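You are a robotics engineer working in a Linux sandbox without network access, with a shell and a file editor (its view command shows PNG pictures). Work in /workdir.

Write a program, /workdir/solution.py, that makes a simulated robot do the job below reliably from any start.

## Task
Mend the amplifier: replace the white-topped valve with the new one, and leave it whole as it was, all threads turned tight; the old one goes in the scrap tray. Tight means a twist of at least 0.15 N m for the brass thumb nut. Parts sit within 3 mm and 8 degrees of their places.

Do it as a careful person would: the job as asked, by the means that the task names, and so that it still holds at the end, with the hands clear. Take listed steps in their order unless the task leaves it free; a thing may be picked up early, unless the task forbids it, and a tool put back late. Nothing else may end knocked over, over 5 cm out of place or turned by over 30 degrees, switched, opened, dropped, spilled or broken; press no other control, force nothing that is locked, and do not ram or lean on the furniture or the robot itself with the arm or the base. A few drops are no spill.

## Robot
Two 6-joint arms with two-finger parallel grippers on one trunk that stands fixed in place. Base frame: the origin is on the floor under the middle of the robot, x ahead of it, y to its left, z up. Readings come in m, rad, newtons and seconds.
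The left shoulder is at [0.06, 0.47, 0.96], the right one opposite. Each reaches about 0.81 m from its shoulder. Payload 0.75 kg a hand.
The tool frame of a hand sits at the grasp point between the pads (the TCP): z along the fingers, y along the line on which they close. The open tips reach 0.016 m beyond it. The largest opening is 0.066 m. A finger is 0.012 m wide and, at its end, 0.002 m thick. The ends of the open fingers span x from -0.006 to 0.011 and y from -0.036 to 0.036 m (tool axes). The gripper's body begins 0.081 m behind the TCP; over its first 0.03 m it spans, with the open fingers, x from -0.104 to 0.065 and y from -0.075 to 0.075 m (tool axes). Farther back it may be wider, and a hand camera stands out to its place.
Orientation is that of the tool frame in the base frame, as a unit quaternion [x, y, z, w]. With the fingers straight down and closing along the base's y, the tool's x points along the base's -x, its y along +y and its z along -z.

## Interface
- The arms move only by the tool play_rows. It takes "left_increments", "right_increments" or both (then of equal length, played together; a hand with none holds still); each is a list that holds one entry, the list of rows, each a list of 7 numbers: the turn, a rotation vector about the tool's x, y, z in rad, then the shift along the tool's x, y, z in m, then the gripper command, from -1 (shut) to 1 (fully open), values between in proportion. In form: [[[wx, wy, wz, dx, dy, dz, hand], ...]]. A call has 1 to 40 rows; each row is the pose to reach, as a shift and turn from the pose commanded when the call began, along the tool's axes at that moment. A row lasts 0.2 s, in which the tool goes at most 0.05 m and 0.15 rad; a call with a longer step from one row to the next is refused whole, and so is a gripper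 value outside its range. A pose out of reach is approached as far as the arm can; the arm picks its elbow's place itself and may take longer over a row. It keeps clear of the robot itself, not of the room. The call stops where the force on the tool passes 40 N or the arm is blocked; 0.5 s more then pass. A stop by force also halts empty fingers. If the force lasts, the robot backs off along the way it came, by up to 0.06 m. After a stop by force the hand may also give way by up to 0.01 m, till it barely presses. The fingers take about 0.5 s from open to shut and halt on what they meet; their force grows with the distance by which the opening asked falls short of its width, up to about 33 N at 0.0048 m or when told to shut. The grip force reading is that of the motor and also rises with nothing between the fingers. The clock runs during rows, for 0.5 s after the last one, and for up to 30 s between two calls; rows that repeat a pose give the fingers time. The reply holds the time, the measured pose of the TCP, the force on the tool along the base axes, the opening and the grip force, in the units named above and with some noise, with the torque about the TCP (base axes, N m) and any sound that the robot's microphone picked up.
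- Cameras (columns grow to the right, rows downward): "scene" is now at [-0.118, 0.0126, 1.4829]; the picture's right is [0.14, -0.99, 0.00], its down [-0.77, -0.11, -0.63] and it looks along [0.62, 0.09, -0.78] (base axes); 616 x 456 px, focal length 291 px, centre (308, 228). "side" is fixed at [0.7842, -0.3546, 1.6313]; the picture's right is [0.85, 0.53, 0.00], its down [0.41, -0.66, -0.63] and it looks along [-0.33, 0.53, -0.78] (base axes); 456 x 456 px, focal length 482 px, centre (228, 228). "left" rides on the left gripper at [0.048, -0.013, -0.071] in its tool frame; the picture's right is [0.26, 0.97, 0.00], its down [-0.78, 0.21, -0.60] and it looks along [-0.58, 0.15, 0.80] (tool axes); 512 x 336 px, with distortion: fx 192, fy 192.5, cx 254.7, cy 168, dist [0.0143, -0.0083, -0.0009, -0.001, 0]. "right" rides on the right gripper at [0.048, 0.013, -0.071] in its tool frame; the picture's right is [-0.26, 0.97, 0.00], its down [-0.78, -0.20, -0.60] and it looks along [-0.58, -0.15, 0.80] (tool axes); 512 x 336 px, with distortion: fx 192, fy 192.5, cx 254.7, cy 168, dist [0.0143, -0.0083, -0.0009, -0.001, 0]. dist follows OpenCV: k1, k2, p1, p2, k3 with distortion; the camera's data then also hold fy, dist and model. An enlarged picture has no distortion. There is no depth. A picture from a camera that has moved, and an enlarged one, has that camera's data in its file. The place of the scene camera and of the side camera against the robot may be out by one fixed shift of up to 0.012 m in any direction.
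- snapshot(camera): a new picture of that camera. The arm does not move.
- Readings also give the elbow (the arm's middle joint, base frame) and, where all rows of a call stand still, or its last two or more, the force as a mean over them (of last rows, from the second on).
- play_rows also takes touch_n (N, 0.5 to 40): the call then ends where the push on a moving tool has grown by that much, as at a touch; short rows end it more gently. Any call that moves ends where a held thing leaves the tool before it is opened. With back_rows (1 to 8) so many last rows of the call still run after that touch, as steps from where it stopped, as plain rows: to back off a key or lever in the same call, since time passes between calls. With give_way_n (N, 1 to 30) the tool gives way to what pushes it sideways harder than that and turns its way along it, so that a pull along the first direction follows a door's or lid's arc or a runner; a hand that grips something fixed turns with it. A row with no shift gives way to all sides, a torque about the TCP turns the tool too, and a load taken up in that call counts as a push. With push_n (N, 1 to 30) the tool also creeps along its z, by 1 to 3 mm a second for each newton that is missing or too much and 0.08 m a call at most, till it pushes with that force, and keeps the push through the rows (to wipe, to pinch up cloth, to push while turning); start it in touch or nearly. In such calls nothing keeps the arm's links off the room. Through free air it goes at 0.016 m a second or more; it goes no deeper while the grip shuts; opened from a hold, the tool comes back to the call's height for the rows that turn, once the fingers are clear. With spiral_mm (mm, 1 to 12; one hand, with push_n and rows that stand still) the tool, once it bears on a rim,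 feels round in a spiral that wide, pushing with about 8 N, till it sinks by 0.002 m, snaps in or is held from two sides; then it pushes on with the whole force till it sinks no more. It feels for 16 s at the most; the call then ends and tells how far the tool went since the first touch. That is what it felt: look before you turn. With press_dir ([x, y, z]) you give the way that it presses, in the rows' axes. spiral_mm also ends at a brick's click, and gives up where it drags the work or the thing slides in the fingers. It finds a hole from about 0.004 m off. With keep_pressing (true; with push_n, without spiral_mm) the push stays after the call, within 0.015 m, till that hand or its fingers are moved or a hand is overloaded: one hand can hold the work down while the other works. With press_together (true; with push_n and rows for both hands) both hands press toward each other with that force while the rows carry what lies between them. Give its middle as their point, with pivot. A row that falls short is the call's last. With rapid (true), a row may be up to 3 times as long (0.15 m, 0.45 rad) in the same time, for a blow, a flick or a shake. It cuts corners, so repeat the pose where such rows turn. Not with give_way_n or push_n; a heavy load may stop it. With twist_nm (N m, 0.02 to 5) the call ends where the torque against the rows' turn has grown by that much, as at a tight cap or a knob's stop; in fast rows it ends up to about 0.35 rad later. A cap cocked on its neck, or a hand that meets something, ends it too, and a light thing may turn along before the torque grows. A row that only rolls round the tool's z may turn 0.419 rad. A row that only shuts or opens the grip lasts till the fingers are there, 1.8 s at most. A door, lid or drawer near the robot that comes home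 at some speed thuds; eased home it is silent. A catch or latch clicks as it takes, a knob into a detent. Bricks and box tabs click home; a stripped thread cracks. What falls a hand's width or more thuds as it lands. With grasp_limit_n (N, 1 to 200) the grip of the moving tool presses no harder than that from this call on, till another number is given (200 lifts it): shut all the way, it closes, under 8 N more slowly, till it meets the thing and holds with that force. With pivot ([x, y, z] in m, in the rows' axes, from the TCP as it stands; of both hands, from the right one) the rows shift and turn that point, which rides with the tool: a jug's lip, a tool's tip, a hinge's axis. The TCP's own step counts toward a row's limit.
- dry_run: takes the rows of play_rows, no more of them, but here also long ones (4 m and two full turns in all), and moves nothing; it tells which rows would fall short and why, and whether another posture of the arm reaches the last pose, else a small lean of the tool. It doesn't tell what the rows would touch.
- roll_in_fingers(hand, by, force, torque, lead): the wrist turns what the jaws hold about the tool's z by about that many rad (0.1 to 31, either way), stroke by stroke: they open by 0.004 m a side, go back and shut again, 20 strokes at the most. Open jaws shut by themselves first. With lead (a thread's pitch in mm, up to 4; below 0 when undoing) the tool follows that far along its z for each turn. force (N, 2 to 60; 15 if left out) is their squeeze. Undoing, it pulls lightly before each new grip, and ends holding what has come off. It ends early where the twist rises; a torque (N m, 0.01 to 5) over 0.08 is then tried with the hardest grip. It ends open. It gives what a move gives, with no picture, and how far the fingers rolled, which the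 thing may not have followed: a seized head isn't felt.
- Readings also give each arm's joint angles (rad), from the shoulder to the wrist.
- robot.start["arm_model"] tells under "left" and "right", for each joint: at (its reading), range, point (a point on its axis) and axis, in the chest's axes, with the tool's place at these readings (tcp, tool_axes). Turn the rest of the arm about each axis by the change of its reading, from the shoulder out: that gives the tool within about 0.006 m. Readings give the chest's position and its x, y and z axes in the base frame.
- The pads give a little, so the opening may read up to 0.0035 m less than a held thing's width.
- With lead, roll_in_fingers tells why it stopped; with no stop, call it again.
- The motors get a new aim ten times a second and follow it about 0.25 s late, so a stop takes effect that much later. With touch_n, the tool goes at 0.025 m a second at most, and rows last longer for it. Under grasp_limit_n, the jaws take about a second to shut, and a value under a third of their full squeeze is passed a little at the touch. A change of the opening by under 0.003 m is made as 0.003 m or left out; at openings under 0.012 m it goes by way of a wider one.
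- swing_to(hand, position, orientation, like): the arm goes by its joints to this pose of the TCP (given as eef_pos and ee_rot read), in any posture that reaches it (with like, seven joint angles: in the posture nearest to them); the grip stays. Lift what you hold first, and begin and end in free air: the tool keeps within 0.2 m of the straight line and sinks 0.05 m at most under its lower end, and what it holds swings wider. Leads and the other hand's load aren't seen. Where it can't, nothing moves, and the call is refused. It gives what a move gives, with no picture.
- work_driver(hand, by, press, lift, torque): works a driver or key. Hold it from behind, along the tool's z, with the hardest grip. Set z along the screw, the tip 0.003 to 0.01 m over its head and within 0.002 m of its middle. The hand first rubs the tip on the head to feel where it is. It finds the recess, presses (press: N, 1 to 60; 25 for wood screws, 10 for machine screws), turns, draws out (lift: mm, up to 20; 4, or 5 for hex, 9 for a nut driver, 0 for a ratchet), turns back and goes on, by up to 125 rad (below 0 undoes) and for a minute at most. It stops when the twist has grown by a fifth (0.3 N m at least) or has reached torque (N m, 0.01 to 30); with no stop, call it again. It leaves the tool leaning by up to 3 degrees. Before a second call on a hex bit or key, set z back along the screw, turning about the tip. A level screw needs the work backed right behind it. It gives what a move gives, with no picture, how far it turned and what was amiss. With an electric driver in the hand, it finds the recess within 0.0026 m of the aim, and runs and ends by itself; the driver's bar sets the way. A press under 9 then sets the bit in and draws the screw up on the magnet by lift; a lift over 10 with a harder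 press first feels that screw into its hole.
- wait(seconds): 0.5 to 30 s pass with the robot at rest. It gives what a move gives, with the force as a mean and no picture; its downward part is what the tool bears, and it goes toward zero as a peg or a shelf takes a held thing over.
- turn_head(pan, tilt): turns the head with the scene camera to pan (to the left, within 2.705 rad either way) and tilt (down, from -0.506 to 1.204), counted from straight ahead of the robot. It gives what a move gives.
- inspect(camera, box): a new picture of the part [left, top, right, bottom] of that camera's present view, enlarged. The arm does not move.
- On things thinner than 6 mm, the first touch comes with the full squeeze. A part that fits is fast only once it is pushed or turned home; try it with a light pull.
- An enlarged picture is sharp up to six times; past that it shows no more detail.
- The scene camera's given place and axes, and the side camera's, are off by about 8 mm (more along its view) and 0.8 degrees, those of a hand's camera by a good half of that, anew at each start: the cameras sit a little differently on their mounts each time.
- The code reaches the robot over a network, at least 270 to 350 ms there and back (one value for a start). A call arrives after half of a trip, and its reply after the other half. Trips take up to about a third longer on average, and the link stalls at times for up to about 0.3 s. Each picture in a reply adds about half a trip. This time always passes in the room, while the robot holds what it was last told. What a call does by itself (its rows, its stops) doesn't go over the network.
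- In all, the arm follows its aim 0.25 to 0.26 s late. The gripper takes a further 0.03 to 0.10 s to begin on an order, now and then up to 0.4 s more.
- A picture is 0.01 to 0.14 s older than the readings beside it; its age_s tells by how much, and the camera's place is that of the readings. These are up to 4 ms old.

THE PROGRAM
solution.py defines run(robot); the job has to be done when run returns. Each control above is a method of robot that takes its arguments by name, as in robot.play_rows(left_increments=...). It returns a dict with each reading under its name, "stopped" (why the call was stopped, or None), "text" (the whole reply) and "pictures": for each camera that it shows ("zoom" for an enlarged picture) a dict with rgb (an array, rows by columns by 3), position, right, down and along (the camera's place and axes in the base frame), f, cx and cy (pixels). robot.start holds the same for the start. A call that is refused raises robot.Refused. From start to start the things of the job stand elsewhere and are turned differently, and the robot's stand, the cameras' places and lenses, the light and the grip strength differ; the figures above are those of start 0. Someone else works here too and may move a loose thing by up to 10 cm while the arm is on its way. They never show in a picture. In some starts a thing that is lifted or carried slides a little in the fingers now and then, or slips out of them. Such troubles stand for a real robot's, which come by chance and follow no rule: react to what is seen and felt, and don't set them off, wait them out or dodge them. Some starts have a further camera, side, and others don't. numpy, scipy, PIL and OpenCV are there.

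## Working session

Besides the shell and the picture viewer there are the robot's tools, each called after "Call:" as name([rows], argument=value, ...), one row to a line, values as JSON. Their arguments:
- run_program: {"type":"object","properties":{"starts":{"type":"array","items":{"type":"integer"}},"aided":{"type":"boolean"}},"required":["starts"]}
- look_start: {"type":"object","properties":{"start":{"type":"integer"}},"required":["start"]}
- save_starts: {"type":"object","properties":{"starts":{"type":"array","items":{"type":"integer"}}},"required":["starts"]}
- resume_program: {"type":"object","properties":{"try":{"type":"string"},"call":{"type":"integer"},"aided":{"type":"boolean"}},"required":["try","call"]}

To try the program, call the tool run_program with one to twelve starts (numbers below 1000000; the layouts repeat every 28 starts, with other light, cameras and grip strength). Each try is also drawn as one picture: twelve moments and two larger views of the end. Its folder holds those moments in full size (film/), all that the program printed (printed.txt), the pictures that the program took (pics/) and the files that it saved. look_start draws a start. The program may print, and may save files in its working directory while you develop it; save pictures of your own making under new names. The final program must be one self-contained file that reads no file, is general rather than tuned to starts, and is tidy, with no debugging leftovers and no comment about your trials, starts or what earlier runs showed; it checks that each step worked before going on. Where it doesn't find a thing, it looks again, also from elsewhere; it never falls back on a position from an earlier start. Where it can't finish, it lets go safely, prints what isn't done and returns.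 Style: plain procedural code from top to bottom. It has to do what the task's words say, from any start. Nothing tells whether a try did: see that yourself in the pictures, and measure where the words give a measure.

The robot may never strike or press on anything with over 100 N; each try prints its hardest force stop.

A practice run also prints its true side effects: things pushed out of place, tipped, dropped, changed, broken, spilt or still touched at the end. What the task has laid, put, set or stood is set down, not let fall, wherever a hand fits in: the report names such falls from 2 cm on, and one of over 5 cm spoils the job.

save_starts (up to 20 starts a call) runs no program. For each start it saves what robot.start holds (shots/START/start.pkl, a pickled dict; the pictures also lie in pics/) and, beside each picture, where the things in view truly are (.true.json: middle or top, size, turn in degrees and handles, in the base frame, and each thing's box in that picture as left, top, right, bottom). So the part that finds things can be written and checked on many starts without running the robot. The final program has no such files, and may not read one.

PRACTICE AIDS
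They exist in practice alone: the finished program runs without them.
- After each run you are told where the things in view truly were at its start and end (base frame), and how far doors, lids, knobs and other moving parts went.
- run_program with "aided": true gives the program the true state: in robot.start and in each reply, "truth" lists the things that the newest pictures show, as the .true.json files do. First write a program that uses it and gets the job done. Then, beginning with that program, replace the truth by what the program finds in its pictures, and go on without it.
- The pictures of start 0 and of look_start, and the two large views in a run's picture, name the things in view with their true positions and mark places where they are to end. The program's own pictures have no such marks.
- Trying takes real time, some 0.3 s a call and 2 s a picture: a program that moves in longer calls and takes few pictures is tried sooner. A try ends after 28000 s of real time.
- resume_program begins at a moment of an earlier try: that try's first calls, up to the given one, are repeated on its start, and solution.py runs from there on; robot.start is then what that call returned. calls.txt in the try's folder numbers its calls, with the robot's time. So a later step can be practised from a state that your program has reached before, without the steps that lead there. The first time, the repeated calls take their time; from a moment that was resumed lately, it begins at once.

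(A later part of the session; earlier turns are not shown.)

View /workdir/v/m.png

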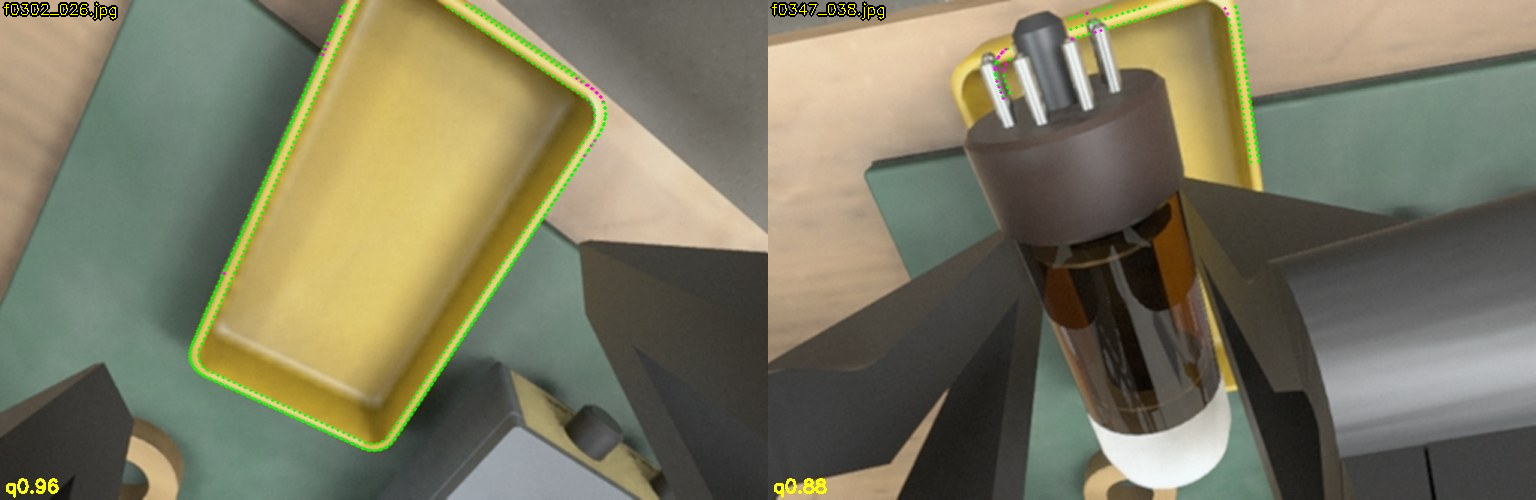

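```bash
cd /workdir; wc -l src/*; cat src/c_motion.py
```

```text
  274 src/a_base.py
  202 src/b_vision.py
  514 src/c_motion.py
  235 src/d_things.py
  405 src/e_nuts.py
  249 src/f_valves.py
   96 src/g_run.py
 1975 total
# ---------------------------------------------------------------- the arms

def kinematics(arm, joints):
    """The tool pose that the robot reads at these joint angles, and its Jacobian."""
    pose, axes, points = world["chest"], [], []
    for angle, (at, axis, point) in zip(joints, arm["joints"]):
        axes.append(pose[:3, :3] @ axis)
        points.append(apply(pose, point))
        pose = pose @ turned_about(np.eye(4), axis * (angle - at), point)
    pose = pose @ arm["tool"]
    return pose, np.c_[np.cross(axes, pose[:3, 3] - np.array(points)), axes].T


def joints_for(arm, pose, joints):
    """The joint angles, near the given ones, that come nearest to a pose."""
    for _ in range(80):
        reached, jacobian = kinematics(arm, joints)
        error = difference(pose, reached)
        if norm(error) < 1e-5:
            break
        step = np.linalg.solve(jacobian.T @ jacobian + (1e-6 + 0.05 * norm(error[:3])) * np.eye(6), jacobian.T @ error)
        joints = joints + step * min(1, 0.3 / np.abs(step).max())
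    return joints


def reading(arm, name):
    return world["reply"][f"{arm['name']}_{name}"]


def read_pose(arm):
    return frame(reading(arm, "eef_pos"), Rotation.from_quat(reading(arm, "ee_rot")).as_matrix())


def read_joints(arm):
    return joints_for(arm, read_pose(arm), np.array(reading(arm, "joint angles"))[JOINTS])


def true_pose(arm, joints=None):
    error = world["errors"][arm["errors"]]
    return frame(error[6:]) @ kinematics(arm, (read_joints(arm) if joints is None else joints) + error[:6])[0]


def true_joints_for(arm, pose, joints):
    error = world["errors"][arm["errors"]]
    joints = joints_for(arm, frame(-error[6:]) @ pose, joints + error[:6]) - error[:6]
    if norm(difference(pose, true_pose(arm, joints))) > 0.001:
        raise Trouble(f"a pose is out of the {arm['name']} arm's reach")
    return joints


def picture_pose(picture):
    axes = np.array([picture["right"], picture["down"], picture["along"]]).T
    return frame(picture["position"], Rotation.from_matrix(axes).as_matrix())


def set_up(robot):
    """Reads the arms' build. The errors are the amplifier's place and turn, then 6 joints and a shift an arm."""
    start = robot.start
    world.update({"robot": robot, "reply": start, "errors": np.zeros(22), "doubt": np.zeros((22, 22)),
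                  "chest": frame(start["chest position"]), "valves": {-1, 1}, "nuts": {-1, 1}, "bar on": True,
                  "amplifier": None, "heard": "", "mishaps": 0, "chance": np.random.default_rng(0)})
    for name, errors in (("left", slice(4, 13)), ("right", slice(13, 22))):
        model = start["arm_model"][name]
        arm = world[name] = {
            "name": name, "errors": errors, "grip": 1.0, "thing": None, "held": None,
            "joints": [(model["at"][j], unit(model["axis"][j]), np.array(model["point"][j])) for j in JOINTS],
            "ranges": np.array(model["range"])[JOINTS], "shoulder": apply(world["chest"], model["point"][1]),
            "tool": frame(model["tcp"], Rotation.from_matrix(np.array(model["tool_axes"]).T).as_matrix()),
            "sag": USUAL_SAG, "new here": True}
        arm["roll sense"] = np.sign(arm["joints"][5][1] @ arm["tool"][:3, 2])
        arm["given mount"] = arm["mount"] = inv(read_pose(arm)) @ picture_pose(start["pictures"][name])
        arm["aim"], jacobian = kinematics(arm, read_joints(arm))
        at_tip = np.c_[jacobian[:3], np.eye(3)] / 0.005
        spread = np.array([0.025, 0.01, 0.01, 0.05, 0.035, 0.04, 0.004, 0.004, 0.003])
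        world["doubt"][errors, errors] = inv(np.diag(spread ** -2) + at_tip.T @ at_tip)


def increments(arm, aims):
    """Commanded poses as the rows that the robot takes."""
    rows, last = [], np.zeros(3)
    for aim in aims:
        step = inv(arm["aim"]) @ aim
        turn = rotation_vector(step[:3, :3])
        last = min((turn + unit(turn) * 2 * np.pi * k for k in (-1, 0, 1)), key=lambda v: norm(v - last))
        rows.append([float(value) for value in (*last, *step[:3, 3], arm["grip"])])
    return {arm["name"] + "_increments": [rows]}


def play(arm, aims, **options):
    """Plays commanded poses; returns why the call was cut short, or None."""
    reply = world["reply"] = world["robot"].play_rows(**increments(arm, aims), **options)
    stop = reply["stopped"] or ("out of reach" if "out of reach" in reply["text"] else None)
    arm["aim"] = read_pose(arm) if stop else aims[-1]
    world["heard"] += str(reply.get("heard", ""))
    said(arm, stop)  #DEV
    thing = arm["thing"]
    if thing and reading(arm, "width") < max(thing["width"] - 0.008, thing["width"] / 2):
        lose(arm)
        raise Trouble(f"the {thing['name']} slipped out of the fingers")
    return stop


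def lose(arm):
    arm["thing"].update(pose=true_pose(arm) @ arm["held"], lost=True)
    arm["thing"] = None


def stretch_of(arm):
    """How far out from the shoulder the hand is."""
    return norm((apply(read_pose(arm), (0, 0, -0.1)) - arm["shoulder"])[:2])


def slack(arm):
    """How far each joint's command has to lead it, beyond its sag, before friction lets it move."""
    return np.array([0.0025, 0.017 + (stretch_of(arm) - 0.39) * 0.035, 0.007, 0.002, 0.003, 0.003])


def follow(arm, path, free=True):
    """Leads the joints along a path. In free air, what is left over at its end tells how the joints sag."""
    lead, band, aims = joints_for(arm, arm["aim"], path[0]) - path[0], slack(arm), [arm["aim"]]
    travel = np.abs(path[-1] - path[0])
    least = np.where(travel > 0.0015, np.minimum(0.0015, 0.3 * travel / len(path)), 0.0015)
    for before, after in zip(path, path[1:]):
        way = np.sign(after - before) * (np.abs(after - before) > least)
        lead = np.where(way != 0, arm["sag"] + way * band, np.clip(lead, arm["sag"] - band / 2, arm["sag"] + band / 2))
        last, aim = aims[-1], kinematics(arm, after + lead)[0]
        step = difference(aim, last)
        count = int(max(norm(step[:3]) / 0.048, norm(step[3:]) / 0.145)) + 1
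        aims += [between(last, aim, (k + 1) / count) for k in range(count)]
    aims = aims[1:] + aims[-1:]
    for first in range(0, len(aims), 40):
        stop = play(arm, aims[first:first + 40])
        if stop:
            return stop
    if free:
        joints = read_joints(arm)
        lead = joints_for(arm, arm["aim"], joints) - joints
        moved = (joints - path[0]) * way > 0.003
        sag = np.where(moved, arm["sag"] + 0.7 * (lead - way * band - arm["sag"]),
                       np.clip(arm["sag"], lead - band, lead + band))
        arm["sag"] = np.clip(sag, USUAL_SAG - 0.018, USUAL_SAG + 0.018)
    return None


def route(arm, goal, stride=0.04, joints=None):
    """Joint angles along the straight way to a pose; the wrist rolls the way round that its range allows."""
    path = [read_joints(arm) if joints is None else joints]
    start = true_pose(arm, path[0])
    tilt = tilt_between(start[:3, 2], goal[:3, 2])
    unrolled = frame(goal[:3, 3], rotation(tilt) @ start[:3, :3])
    count = int(max(norm(goal[:3, 3] - start[:3, 3]) / stride, norm(tilt) / 0.12)) + 1
    for k in range(count):
        path.append(true_joints_for(arm, between(start, unrolled, (k + 1) / count), path[-1]))
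    path = np.array(path)
    roll_left = rotation_vector(unrolled[:3, :3].T @ goal[:3, :3])[2]
    path[:, 5] = np.linspace(path[0, 5], wrap(path[-1, 5] + arm["roll sense"] * roll_left), len(path))
    if ((path[1:] < arm["ranges"][:, 0] + 0.03) | (path[1:] > arm["ranges"][:, 1] - 0.03)).any():
        raise Trouble(f"a pose is beyond the {arm['name']} arm's joints")
    return path


def correction(arm, error, costs):
    """The joint step that makes good a small error of the hand; joints that stick more have higher costs."""
    care = np.diag([1, 1, 1, 0.05, 0.05, 0.05])
    system = np.vstack([care @ kinematics(arm, read_joints(arm))[1], np.diag(costs)])
    return np.linalg.lstsq(system, np.r_[care @ error, np.zeros(6)], rcond=None)[0]


def move(arm, goal, stride=0.04, within=None, height_within=0.0015):
    """Goes to a pose through free air; with within, it is corrected until it is that near sideways."""
    for tries_left in (2, 1, 0):
        start = true_pose(arm)
        stop = follow(arm, route(arm, goal, min(stride, 0.02) if arm["thing"] else stride))
        if not stop:
            break
        if not tries_left or (tries_left == 1 and norm(difference(true_pose(arm), start)) < 0.01):
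            raise Trouble(f"the {arm['name']} arm was stopped: {stop}")
    for _ in range(6 if within else 0):
        error = difference(goal, true_pose(arm))
        if norm(error[:2]) < within and abs(error[2]) < height_within and norm(error[3:]) < 0.02:
            break
        joints = read_joints(arm)
        follow(arm, [joints, joints + correction(arm, error, (0.01, 0.03, 0.08, 0.03, 0.01, 0.003))])
    if within: log('move', _, np.round(difference(goal, true_pose(arm)) * 1e3, 1))  #DEV


def nudge(arm, shift, stride=0.004):
    """Shifts a hand that may be touching something, and returns how far it got along that way."""
    start = true_pose(arm)
    follow(arm, route(arm, frame(shift) @ start, stride), free=False)
    return difference(true_pose(arm), start)[:3] @ unit(shift)


def within_reach(arm, pose):
    """The pose, shifted toward or away from the shoulder as far as the arm's reach demands."""
    wrist = apply(pose, (0, 0, -0.2)) - arm["shoulder"]
    radius = np.clip(norm(wrist[:2]), WRIST_NEAREST, np.sqrt(WRIST_REACH ** 2 - wrist[2] ** 2))
    return frame((radius - norm(wrist[:2])) * unit(wrist * (1, 1, 0))) @ pose


def hang(arm, pose):
    """How far the fingertips, or what they hold, reach below a tool pose."""
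    points = [(0, 0, FINGER_TIP)]
    if arm["thing"]:
        points = np.vstack([points, apply(arm["held"], corners_of(arm["thing"]["model"]))])
    return pose[2, 3] - apply(pose, points)[:, 2].min()


def aloft(arm, pose):
    """The pose, raised to the height at which the hand and its load travel."""
    height = max(TRAVEL_HEIGHT, LOAD_HEIGHT + hang(arm, pose))
    return within_reach(arm, raised(pose, height - pose[2, 3])) if pose[2, 3] < height - 0.01 else pose


def home_pose(arm):
    return reaching(arm, arm["shoulder"] * (1, 0.5, 1) + (0.26, 0, 0.1), 0)


def passable(arm, joints, *poses):
    """Whether the arm can go from these joint angles through the poses in turn."""
    try:
        for pose in poses:
            joints = route(arm, pose, 0.1, joints)[-1]
    except Trouble:
        return False
    return abs(joints[5]) < 2.93


def travel(arm, goal):
    """Goes up, across and down to a pose, by way of the home pose if the straight way is barred."""
    start = true_pose(arm)
    if norm((goal - start)[:2, 3]) > 0.03 or norm(difference(goal, start)[3:]) > 0.3:
        stations = [aloft(arm, start), aloft(arm, goal)]
        if not passable(arm, read_joints(arm), *stations, goal):
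            log('via home')  #DEV
            stations.insert(1, home_pose(arm))
        for pose in stations:
            if pose is not start and pose is not goal:
                move(arm, pose)
    move(arm, goal)


def stand_by(arm):
    """Takes a hand up and to its own side, out of the other's way."""
    pose = reaching(arm, arm["shoulder"] * (1, 0.65, 1) + (0.24, 0, 0.14), 0)
    if norm(difference(pose, true_pose(arm))) > 0.06:
        travel(arm, pose)


def obstacles(arm, point):
    """The boxes that a hand at work at a point keeps out of, each as a frame and its lowest and highest corners."""
    boxes = KEEP_OUT + [((-0.015, side * SOCKET_Y - 0.015, -1), (0.015, side * SOCKET_Y + 0.015, 0.15))
                        for side in world["valves"]]
    if world["bar on"]:
        boxes += [((-0.019, -0.098, -1), (0.019, 0.098, BAR_TOP + NUT_HEIGHT * bool(world["nuts"])))]
    found = [(world["amplifier"], *box) for box in boxes]
    for thing in (world["tray"], world["bar"], *world["nut"].values()):
        if not thing["lost"] and thing is not arm["thing"]:
            corners = corners_of(thing["model"])
            low, high, local = corners.min(axis=0), corners.max(axis=0), apply(inv(thing["pose"]), point)
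            if norm(local - np.clip(local, low, high)) > 0.014:
                found.append((thing["pose"], low, high))
    return found


def crowding(arm, pose, opening):
    """How deep the hand, with a margin round it, would reach into each obstacle at a pose or on its way there."""
    points = hand_points(opening)
    margin = np.clip(0.002 + 0.15 * (FINGER_TIP - points[:, 2]), 0, 0.014)
    points, depths = apply(pose, [points, points - (0, 0, 0.04)]), []
    for place, low, high in obstacles(arm, pose[:3, 3]):
        local = apply(inv(place), points)
        depths.append((np.minimum(local - low, high - local).min(axis=2) + margin).max().clip(0))
    return np.array(depths)


def meets_body(arm, home, pose):
    """Asks the robot whether the hand would meet the robot's own body on the way down to a pose."""
    here, above = read_joints(arm), route(arm, aloft(arm, pose), 0.1, home)[-1]
    path = np.vstack([np.linspace(here, here + (0, -0.2, 0, 0, 0, 0), 3), np.linspace(here + (0, -0.2, 0, 0, 0, 0), above, 12),
                      route(arm, pose, 0.1, above)])
    aims = [kinematics(arm, joints)[0] for joints in path]
    answer = world["robot"].dry_run(**increments(arm, aims + [raised(aims[-1], -0.008)]))["text"]
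    if "every row" not in answer: log('dry', answer[:150])  #DEV
    return "body" in answer


def choose(arm, options, opening, run_up=0.045):
    """The best of some (cost, tool pose) options that the arm reaches, counting strain and crowding against them.

    After mishaps, chance has a say, so that the same way is not tried again and again.
    """
    ranked = []
    for cost, pose in options:
        wrist = apply(pose, (0, 0, -0.2)) - arm["shoulder"]
        strain = max(norm(wrist) - WRIST_REACH, WRIST_NEAREST - norm(wrist[:2]), 0)
        if strain < 0.015:
            depths = crowding(arm, pose, opening)
            if depths.max() < 0.02:
                cost += 0.4 * world["mishaps"] * world["chance"].random()
                ranked.append((cost + 30 * strain + 150 * depths @ (1 + depths / 0.005), pose))
    home = true_joints_for(arm, home_pose(arm), np.array(HOME_JOINTS))
    for cost, pose in sorted(ranked, key=lambda option: option[0])[:250]:
        if passable(arm, home, aloft(arm, pose), pose, backed(pose, run_up), aloft(arm, backed(pose, run_up))):
            log('chose', np.round(cost, 2), 'lean', np.round(np.degrees(np.arccos(np.clip(-pose[2, 2], -1, 1)))), 'yaw', np.round(np.degrees(heading(pose[:3, 1])) - 90), 'crowding', {k: round(d * 1e3, 1) for k, d in enumerate(crowding(arm, pose, opening)) if d})  #DEV
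            return pose
    raise Trouble(f"the {arm['name']} arm finds no way to get there")


def advance(arm, goal, way=-UP):
    """Creeps toward a pose along the line through it, the wrist making up for what the arm strays sideways.

    Returns whether something held the hand back.
    """
    distance, give = difference(goal, true_pose(arm))[:3] @ way, 0.011 * stretch_of(arm)
    tip = arm["held"] if arm["thing"] else np.eye(4)
    joints, trim, least = read_joints(arm), np.zeros(6), 0.002
    for left in np.linspace(distance, 0, max(int(distance / 0.0025), 0) + 2)[1:]:
        station = frame(-left * way) @ goal
        before, joints = joints, true_joints_for(arm, station, joints) + trim
        stop = follow(arm, [before, joints], free=False)
        error = difference(station @ tip, true_pose(arm) @ tip)
        lag = error[:3] @ way
        astray = np.r_[error[:3] - lag * way, error[3:] @ way * way]
        trim = np.clip(trim + 0.6 * correction(arm, astray, (0.3, 0.3, 0.3, 0.01, 0.01, 0.003)), -0.02, 0.02)
        least = min(least, max(lag, -0.001))
        DEV.setdefault('lags', []).append('%.1f(%.1f,%.1f)' % (lag * 1e3, *(astray[:2] * 1e3)))  #DEV
        if stop or lag > least + give:
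            log('   lags', *DEV.pop('lags'), reading(arm, 'force'))  #DEV
            return True
    log('   lags (no touch)', *DEV.pop('lags'))  #DEV
    return False


def holding(arm, point, yaw):
    """The tool pose that has the held thing upright at a point, with the hand at that yaw."""
    tool = inv(arm["held"])
    return frame(point) @ spin(yaw + np.pi / 2 - heading(tool[:3, 1])) @ tool


def relaxed_aim(arm):
    return kinematics(arm, read_joints(arm) + arm["sag"])[0]


def press(arm, force):
    """Presses straight down for a moment, by leading each joint as far as its stiffness needs for that force."""
    joints = read_joints(arm)
    lead = -force * kinematics(arm, joints)[1][2] / STIFFNESS
    play(arm, [kinematics(arm, joints + arm["sag"] + share * lead)[0] for share in (0.3, 0.65, 1, 1)])
    log('pressed', force, reading(arm, 'force'), world['heard'])  #DEV
    play(arm, [between(arm["aim"], relaxed_aim(arm), share) for share in (0.35, 0.7, 1)])


def open_hand(arm, opening):
    arm["grip"], arm["thing"] = float(np.clip(opening / 0.033 - 1, -1, 1)), None
    play(arm, [relaxed_aim(arm)] * 3)


def shut_hand(arm, force):
    """Shuts the fingers and returns how far apart they stay."""
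    arm["grip"] = -1.0
    play(arm, [relaxed_aim(arm)] * 5, grasp_limit_n=force)
    return reading(arm, "width")


def roll(arm, angle, step=0.4, **options):
    """Rolls the wrist about the tool's z, which is clockwise seen from above."""
    count = int(abs(angle) / step) + 1
    return play(arm, [arm["aim"] @ spin(angle * min(k + 1, count) / count) for k in range(count + 1)], **options)


def roll_to(arm, joint_angle, **options):
    return roll(arm, arm["roll sense"] * (joint_angle - joints_for(arm, arm["aim"], read_joints(arm))[5]), **options)


def outward(arm, point):
    return unit((point - arm["shoulder"]) * (1, 1, 0))


def reaching(arm, point, yaw, distance=0.0):
    """The tool that far short of a point, fingers down and leaning outward as far as the arm's reach demands.

    At yaw 0 the camera is on the robot's side.
    """
    point = np.asarray(point, float)
    for lean in np.radians(np.arange(61)):
        axes = rotation(np.cross(outward(arm, point), UP) * lean) @ rotation(UP * yaw) @ DOWN
        if norm(point - (0.2 + distance) * axes[:, 2] - arm["shoulder"]) <= WRIST_REACH:
            break
    return backed(frame(point, axes), distance)


# ---------------------------------------------------------------- looking with the hands

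def photograph(arm, target=None, width=300, subject=None):
    """A picture from a hand's camera: the whole view, or a part of that width around a point.

    The fingers hide what is behind them, and so does a held thing unless it is the subject.
    """
    box = [0, 0, 512, 336]
    if target is not None:
        whole = {"pose": true_pose(arm) @ arm["mount"], "f": 192.0, "centre": np.array([256, 168])}
        half = np.array([width, width * 336 / 512]) / 2
        middle = np.clip(project(whole, np.asarray(target, float)), half, (512, 336) - half)
        box = [int(value) for value in (*(middle - half), *(middle + half))]
    picture = world["robot"].inspect(camera=arm["name"], box=box)
    truth(picture)  #DEV
    picture = picture["pictures"]["zoom"]
    joints = joints_for(arm, picture_pose(picture) @ inv(arm["given mount"]), read_joints(arm))
    tool, in_the_way = true_pose(arm, joints), whole_fingers(reading(arm, "width"))
    if arm["thing"] and arm["thing"] is not subject:
        in_the_way += screens(placed(arm["held"], arm["thing"]["model"]))
    return {"image": picture["rgb"].astype(np.float32), "pose": tool @ arm["mount"], "f": picture["f"],
            "centre": np.array([picture["cx"], picture["cy"]]), "joints": joints, "tool": tool,
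            "screens": placed(tool, in_the_way)}


def look_at(arm, point, distance, turn=0.0):
    """Points the hand just short of a point, which its camera then sees between the fingers."""
    yaw, aside = heading(outward(arm, point)) + turn, frame((0.22 * distance, 0, 0))
    options = [(abs(extra), reaching(arm, point, yaw + extra, distance) @ aside) for extra in np.arange(-1.5, 1.6, 0.5)]
    travel(arm, choose(arm, options, 0.066, 0.0))


def calibrate_camera(arm):
    """Finds how the camera sits on the hand from its view of the open fingers, against changing backgrounds."""
    brightest, model = 0, finger_tips(reading(arm, "width"))
    for turn in (0, -0.7, -0.7, -0.7, 2.8, 0.7):
        if turn:
            roll(arm, turn)
        camera = photograph(arm, apply(true_pose(arm), (0, 0.003, 0)), 280)
        brightest = np.maximum(brightest, camera["image"])
        camera.update(image=brightest, pose=arm["given mount"], screens=[])
        guesses = [slide(camera, frame(camera["pose"][:3, 2] * depth), model, 0.01)
                   for depth in np.arange(-0.018, 0.0181, 0.003)]
        pose, quality = fit(camera, max(guesses, key=lambda g: g[1])[0], model, (0.005, 0.006))
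        log('fingers', arm['name'], quality, pose[:3, 3] * 1e3, np.degrees(rotation_vector(pose[:3, :3])))  #DEV
        if quality > 0.95 or (turn == 0.7 and quality > 0.7):
            arm["mount"] = inv(pose) @ arm["given mount"]
            return
    raise Trouble(f"the {arm['name']} camera does not show its fingers clearly")


def correct_errors(arm, camera, seen):
    """One Kalman step on the amplifier's place and the arm's errors, from where the arm saw the amplifier."""
    tool, amplifier, doubt = camera["tool"], world["amplifier"], world["doubt"]
    effect = np.zeros((6, 22))
    effect[:3, :3] = -np.eye(3)
    effect[:, 3] = -np.r_[np.cross(UP, tool[:3, 3] - amplifier[:3, 3]), UP]
    effect[:, arm["errors"]] = np.c_[kinematics(arm, camera["joints"])[1], np.eye(6)[:, :3]]
    doubt[arm["errors"], arm["errors"]] += np.diag([0.002] * 6 + [0.0006] * 3) ** 2
    noise = np.diag([0.0002] * 3 + [0.003] * 3) ** 2 + uncertainty(camera, seen, amplifier_model(), tool[:3, 3])
    gain = doubt @ effect.T @ inv(effect @ doubt @ effect.T + noise)
    surprise = difference(amplifier @ inv(seen) @ tool, tool)
    log('surprise', np.round(surprise[:3] * 1e3, 1), np.round(np.degrees(surprise[3:]), 2), 'sd', np.round(np.sqrt(np.diag(noise))[:3] * 1e3, 2))  #DEV
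    step = gain @ surprise
    world["errors"] += step
    doubt -= gain @ effect @ doubt
    world["amplifier"] = frame(step[:3]) @ amplifier @ spin(step[3])
    camera_shift = true_pose(arm, camera["joints"]) @ inv(tool)
    camera.update(tool=camera_shift @ tool, pose=camera_shift @ camera["pose"],
                  screens=placed(camera_shift, camera["screens"]))


def sight_amplifier(arm, camera, reach):
    """Corrects the arm's errors from a picture of the amplifier; returns whether that showed it well enough."""
    model, middle = amplifier_model(), apply(inv(world["amplifier"]), camera["tool"][:3, 3])
    keep(camera, 'amp', state=(set(world['valves']), set(world['nuts']), world['bar on']))  #DEV
    guesses = (world["amplifier"], slide(camera, world["amplifier"], model, reach)[0])
    fits = [fit(camera, guess, model, (reach / 10, reach / 2), middle) for guess in guesses]
    pose, quality = max(fits, key=lambda f: f[1])
    show([camera], pose, model, quality)  #DEV
    log('amp', np.round(quality, 2))  #DEV
    if quality > 0.72:
        correct_errors(arm, camera, pose)
    return quality > 0.72


def spot_amplifier(camera, point):
    """Searches a picture for the red bar and the chassis around a point; returns the amplifier's pose or None."""
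    postures, fits = [spin(angle) for angle in np.radians(np.arange(-60, 61, 4))], [(None, 0.72)]
    for model, height in ((BAR, BAR_TOP), (placed(frame(-CHASSIS_TOP * UP), DECK), CHASSIS_TOP)):
        for guess in candidates(camera, model, postures, np.r_[point[:2], BENCH_HEIGHT + height], 0.6, 2, 0.002):
            thing = {"model": amplifier_model(), "middle": (0, 0, height), "slants": [0], "turns": [0]}
            pose, quality = settle(camera, thing, raised(guess, -height), (0.02, 0.08))
            log('spot amp', np.round(quality, 2), pose[:3, 3], len(outline(camera, pose, thing["model"])[0]))  #DEV
            if abs(pose[2, 3] - BENCH_HEIGHT) < 0.035 and len(outline(camera, pose, thing["model"])[0]) > 120:
                if quality > 0.85:
                    return pose
                fits.append((pose, quality))
    return max(fits, key=lambda f: f[1])[0]


def find_amplifier(arm):
    """Looks for the amplifier from one place after another, beginning where it was last seen."""
    points = [(x, y, BENCH_HEIGHT + 0.1) for x, y in LOOKOUTS]
    if world["amplifier"] is not None:
        points.insert(0, on_amplifier(0.02, 0, 0.1)[:3, 3])
    for point in points:
        yaw = heading(outward(arm, point)) / 2
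        travel(arm, within_reach(arm, reaching(arm, point, yaw, 0.24) @ frame((0.04, 0, 0))))
        camera = photograph(arm)
        keep(camera, 'findamp')  #DEV
        pose = spot_amplifier(camera, point)
        if pose is None:
            continue
        if world["amplifier"] is None or not arm["new here"]:
            world["amplifier"] = turned_about(pose, tilt_between(pose[:3, 2], UP), camera["tool"][:3, 3])
            world["doubt"][:4], world["doubt"][:, :4] = 0, 0
            world["doubt"][:4, :4] = np.diag([0.03, 0.03, 0.03, 0.2]) ** 2
        correct_errors(arm, camera, pose)
        arm["new here"] = False
        return
    raise Trouble("the amplifier was not found")
```

```bash
cd /workdir; cat src/d_things.py
```

```text
def sighted_place(arm, point):
    """Sights the amplifier around a point given in its frame."""
    for width, reach in ((380, 0.01), (512, 0.03)):
        if sight_amplifier(arm, photograph(arm, apply(world["amplifier"], point), width), reach):
            return
    find_amplifier(arm)
    raise Trouble("the amplifier was not where it had been")


# ---------------------------------------------------------------- finding loose things

def list_things():
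    """What is known of each loose thing. Postures place its middle over the surface that it rests on."""
    turns = [spin(angle) for angle in np.radians(np.arange(0, 180, 6))]
    on_rim = [turn @ frame(axes=rotation((0, np.pi / 2, 0))) @ frame((0, 0, 0.005)) for turn in turns[::2]]
    propped = [spin(angle) @ frame(axes=rotation(tilt)) for angle in np.radians(np.arange(0, 360, 9))
               for tilt in ((0.45, 0, 0), (0, 0.8, 0), (0, 1.5, 0))]
    lying = [spin(angle) @ frame(axes=rotation((0, np.pi / 2 + slant, 0))) @ frame((0, 0, -0.05))
             for angle in np.radians(np.arange(0, 360, 10)) for slant in (-0.25, 0, 0.25)]
    common = {"middle": (0, 0, 0), "slants": [0], "turns": [-0.1, 0, 0.1], "flips": [0], "pose": None, "lost": True}
    world["nut"] = {side: dict(common, name="nut", model=NUT, marks=marks(NUT, [None, DARK, YELLOW]), size=0.055,
                               postures={0.009: [frame((0, 0, 0.005))], 0.012: on_rim}, middle=(0, 0, -0.005),
                               width=0.023, turns=[0], flips=[0, np.pi], side=side, height=0.0)
                    for side in (-1, 1)}
    world["bar"] = dict(common, name="bar", model=[dict(BAR[0], weight=0.5)] + marks(BAR[1:], [ANY, ANY]), marks=BAR,
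                        size=0.24, postures={BAR_THICKNESS: turns, 0.025: propped}, width=BAR_WIDTH - 0.0025)
    world["tray"] = dict(common, name="tray", model=TRAY, marks=marks(TRAY, [None, None, YELLOW]), size=0.2,
                         postures={0.026: turns}, slants=[-0.15, 0, 0.15])
    for name, model, cues in (("old valve", OLD_VALVE, [DULL, BRIGHT, None, DULL]),
                              ("new valve", NEW_VALVE, [DULL, DULL, None, BRIGHT, BRIGHT, BLUE])):
        world[name] = dict(common, name=name, model=model, marks=marks(model, cues), size=0.16, width=0.028,
                           postures={0.011: lying, 0.05: [frame((0, 0, -0.05))]}, middle=(0, 0, 0.05),
                           slants=np.arange(-3, 4) * 0.15, turns=[-0.2, 0, 0.2], flips=[0, np.pi])


def other_arm(arm):
    return world["left" if arm is world["right"] else "right"]


def middle_of(thing):
    return apply(thing["pose"], thing["middle"])


def close_up(arm, thing, pose):
    """A picture that just takes in a thing at that pose."""
    middle = apply(pose, thing["middle"])
    distance = norm(middle - (true_pose(arm) @ arm["mount"])[:3, 3])
    camera = photograph(arm, middle, np.clip(230 * thing["size"] / distance, 90, 512), thing)
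    camera["screens"] += placed(true_pose(other_arm(arm)), whole_fingers(reading(other_arm(arm), "width")))
    keep(camera, thing['name'].replace(' ', ''), guess=pose)  #DEV
    return camera


def settle_either_way(camera, thing, guess, spread):
    """Also tries the thing end for end.

    A nut's plain top fits either side of it, so seeing its collar counts more. A valve seen along its axis
    fits any round thing, so that does not count at all.
    """
    fits = []
    for flip in thing["flips"]:
        flipped = turned_about(guess, guess[:3, 0] * flip, apply(guess, thing["middle"]))
        pose, quality = settle(camera, thing, flipped, spread)
        facing = unit(apply(inv(pose), camera["pose"][:3, 3]) - thing["middle"])[2]
        if thing["name"].endswith("valve") and not -0.85 < facing < 0.975:
            quality = 0.0
        fits.append((quality - 0.05 * facing * (thing["name"] == "nut"), pose, quality))
    return max(fits, key=lambda f: f[0])[1:]


def sight(arm, thing):
    """Takes a new look at a thing where it was last seen; returns how far it is from there, or None."""
    judge = settle_either_way if thing["lost"] or thing["name"] == "nut" else settle
    pose, quality = judge(close_up(arm, thing, thing["pose"]), thing, thing["pose"], (0.006, 0.1))
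    shift = norm(apply(pose, thing["middle"]) - middle_of(thing))
    log('sight', thing['name'], np.round(quality, 2), np.round(difference(pose @ frame(thing['middle']), thing['pose'] @ frame(thing['middle'])) * [1e3, 1e3, 1e3, 57, 57, 57], 1))  #DEV
    thing["lost"] = quality < CONVINCING
    if thing["lost"]:
        return None
    thing["pose"] = pose
    return shift


def whiteness(camera, pose):
    """How bright the darker parts of a valve's top are, against the brightest things in the picture."""
    points = apply(pose, lathe([(0.004, 0.0935), (0.009, 0.0915), (0.012, 0.088)]))
    facing = (points - apply(pose, (0, 0, 0.08))) @ unit(camera["pose"][:3, 3] - points.mean(axis=0))
    shades = sample(camera["image"], project(camera, points[facing > np.median(facing)])[None]).min(axis=2)
    return np.percentile(shades, 30) / np.percentile(camera["image"], 97)


def is_other(thing, camera, pose):
    """Whether what was found at a pose is another thing of the same shape."""
    middle = apply(pose, thing["middle"])
    if thing["name"] == "nut":
        twin = world["nut"][-thing["side"]]
        return not twin["lost"] and norm(middle_of(twin) - middle) < 0.02
    if thing["name"].endswith("valve"):
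        log('whiteness', np.round(whiteness(camera, pose), 2))  #DEV
        seated = any(norm(seat(side, 0.05)[:3, 3] - middle) < 0.035 for side in world["valves"])
        return seated or (whiteness(camera, pose) > WHITE) != (thing is world["old valve"])
    return False


def likely_poses(arm, thing, spot):
    """Searches one picture of the surroundings of a spot, and checks the best places in enlarged pictures."""
    camera, found = photograph(arm, spot, 400), []
    keep(camera, 'search', spot=spot)  #DEV
    camera["screens"] += screens(placed(world["amplifier"], amplifier_model()))
    for level, low, high in LEVELS:
        for height, postures in thing["postures"].items():
            centre = np.r_[spot[:2], on_amplifier(z=level + height)[2, 3]]
            for guess in candidates(camera, thing["marks"], postures, centre, 0.346, 3):
                place = apply(inv(world["amplifier"]) @ guess, thing["middle"])[:2]
                if (place < low).any() or (place > high).any():
                    continue
                view = close_up(arm, thing, guess)
                pose, quality = settle_either_way(view, thing, guess, (0.01, 0.2))
                log('checked', thing['name'], np.round(quality, 2), np.round(apply(pose, thing['middle']), 3))  #DEV
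                if quality > 0.55 and not is_other(thing, view, pose):
                    if quality > 0.8:
                        return [pose]
                    found.append((quality, pose))
    return [pose for _, pose in sorted(found, key=lambda f: -f[0])]


def find(arm, thing):
    """Searches the bench for a thing, from where it was last seen outward, twice over with the hand turned."""
    stand_by(other_arm(arm))
    if not arm["thing"]:
        open_hand(arm, 0.066)
    last = on_amplifier(0.05, -0.22) if thing["pose"] is None else thing["pose"]
    first = np.r_[apply(last, thing["middle"])[:2], BENCH_HEIGHT]
    spots = [on_amplifier(x, y)[:3, 3] for x in (-0.06, 0.14) for y in (-0.42, -0.22, -0.02, 0.18)]
    spots = [spot for spot in spots if norm((spot - arm["shoulder"])[:2]) < 0.78]
    for turn in (0.0, np.sign(arm["shoulder"][1])):
        for spot in [first] + sorted(spots, key=lambda spot: norm(spot - first)):
            look_at(arm, spot, 0.26, turn)
            for pose in likely_poses(arm, thing, spot):
                flip = thing is world["bar"] and pose[:3, 1] @ last[:3, 1] < 0
                thing["pose"] = pose @ spin(np.pi * flip)
                look_at(arm, middle_of(thing), 0.15, turn)
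                if sight(arm, thing) is not None:
                    return
    raise Trouble(f"the {thing['name']} was not found")


# ---------------------------------------------------------------- picking up and setting down

def take_hold(arm, thing, force):
    """Shuts the fingers on a thing; returns whether they met it."""
    width = shut_hand(arm, force)
    log('took', thing['name'], width)  #DEV
    if abs(width - thing["width"]) > 0.004:
        return False
    arm["thing"], arm["held"] = thing, inv(true_pose(arm)) @ thing["pose"]
    return True


def measure_hold(arm):
    """Looks at how the held thing sits in the fingers."""
    thing = arm["thing"]
    camera = close_up(arm, thing, true_pose(arm) @ arm["held"])
    camera.update(pose=arm["mount"], screens=placed(inv(camera["tool"]), camera["screens"]))
    held, quality = settle(camera, thing, arm["held"], (0.004, 0.06))
    log('hold', thing['name'], np.round(quality, 2), np.round(difference(held @ frame(thing['middle']), arm['held'] @ frame(thing['middle'])) * [1e3, 1e3, 1e3, 57, 57, 57], 1), 'at', np.round(held[:3, 3] * 1e3, 1), np.round(held[:3, 2], 3))  #DEV
    if quality < 0.35:
        raise Trouble(f"the {thing['name']} is not seen clearly in the hand")
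    if quality > 0.6:
        arm["held"] = held if thing is world["bar"] else squared(held, np.array([0, 1, 0]))


def pick_up(arm, thing, grips, force):
    """Picks up a loose thing with the best of the grips that the function grips offers."""
    misses = 0
    for _ in range(8):
        if arm["thing"] is thing:
            return
        if thing["lost"]:
            find(arm, thing)
        options = grips(arm, thing, misses)
        opening = thing["width"] + 0.018
        grip = choose(arm, options, opening)
        travel(arm, backed(grip, 0.045))
        open_hand(arm, opening)
        grip = inv(thing["pose"]) @ grip
        shift = sight(arm, thing)
        if shift is None or shift > 0.015:
            continue
        move(arm, backed(thing["pose"] @ grip, 0.02), 0.01, 0.001)
        if sight(arm, thing) is None:
            continue
        grip = thing["pose"] @ grip
        move(arm, backed(grip, 0.012), 0.01, 0.001)
        if advance(arm, grip, grip[:3, 2]):
            open_hand(arm, thing["width"] + 0.008)
            advance(arm, grip, grip[:3, 2])
        if take_hold(arm, thing, force):
            nudge(arm, 0.025 * UP, 0.008)
            measure_hold(arm)
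        else:
            misses += 1
            open_hand(arm, opening)
            move(arm, backed(true_pose(arm), 0.04), 0.015)
    if arm["thing"] is not thing:
        raise Trouble(f"the {thing['name']} could not be picked up")


def set_down(arm, goal, room=0.018):
    """Lowers the held thing until it rests, lets go and draws back."""
    travel(arm, raised(goal, 0.035))
    move(arm, raised(goal, 0.008), 0.01, 0.0015, 0.003)
    if not advance(arm, raised(goal, -0.02)):
        raise Trouble(f"the {arm['thing']['name']} met nothing to rest on")
    let_go(arm, room)


def let_go(arm, room=0.018, back=0.035):
    thing = arm["thing"]
    play(arm, [relaxed_aim(arm)] * 2)
    thing.update(pose=true_pose(arm) @ arm["held"], lost=False)
    open_hand(arm, thing["width"] + room)
    move(arm, backed(true_pose(arm), back), 0.015)


def approach(arm, goal, target):
    """Comes down over a pose on the amplifier, sighting it around target; returns where that pose then is."""
    goal = inv(world["amplifier"]) @ goal
    travel(arm, within_reach(arm, raised(world["amplifier"] @ goal, 0.05)))
    sighted_place(arm, target)
    move(arm, within_reach(arm, raised(world["amplifier"] @ goal, 0.025)))
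    sighted_place(arm, target)
    return world["amplifier"] @ goal
```

```bash
cd /workdir; cat src/g_run.py; cat t39.py
```

```text
# ---------------------------------------------------------------- the job

def calibrate_cameras():
    for arm, point in ((world["right"], (0.3, -0.3, 1.1)), (world["left"], (0.36, 0.12, 1.11))):
        move(arm, reaching(arm, point, 0))
        calibrate_camera(arm)


def survey():
    """Lets each hand see the amplifier, which ties both arms to it."""
    left, right = world["left"], world["right"]
    stand_by(right)
    find_amplifier(left)
    stand_by(left)
    find_amplifier(right)
    look_at(right, on_amplifier(0.02, -0.1, 0.08)[:3, 3], 0.2, -0.6)
    sight_amplifier(right, photograph(right), 0.03)
    stand_by(right)


def free_hands():
    """Opens each empty hand and draws it back from whatever it is near."""
    for arm in (world["left"], world["right"]):
        if not arm["thing"] and true_pose(arm)[2, 3] < TRAVEL_HEIGHT + 0.05:
            open_hand(arm, max(reading(arm, "width"), 0.046))
            move(arm, backed(true_pose(arm), 0.045), 0.015)


def empty_hand(arm):
    """Sets down what a hand still holds at its resting place."""
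    if arm["thing"]:
        {"nut": park_nut, "bar": park_bar}.get(arm["thing"]["name"], lay_aside)(arm)


def lower_and_let_go(arm):
    """Sets down what a hand still holds on its own end of the board, just as it is held."""
    if arm["thing"]:
        pose = true_pose(arm)
        pose[:2, 3] = on_amplifier(0.0, PARKING_Y * np.sign(arm["shoulder"][1]))[:2, 3]
        attempt(travel, arm, aloft(arm, pose))
    if arm["thing"]:
        advance(arm, raised(true_pose(arm), BENCH_HEIGHT - true_pose(arm)[2, 3]))
        let_go(arm)


def attempt(step, *arguments):
    """Runs a step; returns what went wrong, or None."""
    try:
        step(*arguments)
    except (Trouble, world["robot"].Refused) as trouble:
        log('TROUBLE', step.__name__, trouble)  #DEV
        return str(trouble)
    return None


def work(steps):
    """Takes the steps in order, each again after a mishap; returns the names of those that are not done."""
    for index, (name, *step) in enumerate(steps):
        for mishaps in range(ATTEMPTS):
            world["mishaps"] = mishaps
            log('STEP', name)  #DEV
            trouble = attempt(*step)
            if trouble is None:
                checkpoint(name.replace(' ', '_'))  #DEV
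                break
            print(f"{name}: {trouble}")
            attempt(free_hands)
        else:
            return [name for name, *_ in steps[index:]]
    return []


STEPS = [("calibrate the cameras", calibrate_cameras),
         ("find the amplifier", survey),
         ("take off the left nut", take_off_nut, 1),
         ("take off the right nut", take_off_nut, -1),
         ("take off the bar", take_off_bar),
         ("scrap the old valve", scrap_old_valve),
         ("fit the new valve", fit_new_valve),
         ("put on the bar", put_on_bar),
         ("put on the right nut", put_on_nut, -1),
         ("put on the left nut", put_on_nut, 1),
         ("go over the right nut again", put_on_nut, -1),
         ("go over the left nut again", put_on_nut, 1)]


def run(robot):
    set_up(robot)
    list_things()
    not_done = work(STEPS)
    for arm in (world["left"], world["right"]):
        for step in (empty_hand, lower_and_let_go, stand_by):
            attempt(step, arm)
    print("Not done: " + ", ".join(not_done) if not_done else "The amplifier is mended.")
import pickle, glob, sys, numpy as np
import devlib as L
from devlib import *
L.DEV['show'] = False; L.log = lambda *a: None; L.list_things()
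w, n = pickle.load(open('runs/057_start115/cp_put_on_the_bar.pkl', 'rb')); arm = w['left']; world['chest'] = w['chest']
q = np.array(HOME_JOINTS); print('shoulder joint up/down', kinematics(arm, q)[0][:3, 3], kinematics(arm, q + (0, -0.2, 0, 0, 0, 0))[0][:3, 3])
for d in sorted(glob.glob('runs/05[157]_start*') + glob.glob('runs/04[0-9]_start*')):
    for f in sorted(glob.glob(d + '/k*_tray.pkl'))[-2:]:
        k = pickle.load(open(f, 'rb')); cam = dict(k['camera'], image=k['camera']['image'].astype(np.float32))
        p0, q0 = fit(cam, k['guess'], TRAY, (0.006, 0.1))
        p1, q1 = settle(cam, world['tray'], k['guess'], (0.006, 0.1))
        print(f[5:], len(outline(cam, k['guess'], TRAY)[0]), '%.2f' % q0, np.round(difference(p0, k['guess']) * [1e3, 1e3, 1e3, 57, 57, 57]), '%.2f' % q1, np.round(difference(p1, k['guess']) * [1e3, 1e3, 1e3, 57, 57, 57]), 'z %.3f' % (p1[2, 3] - k['amplifier'][2, 3]))
```

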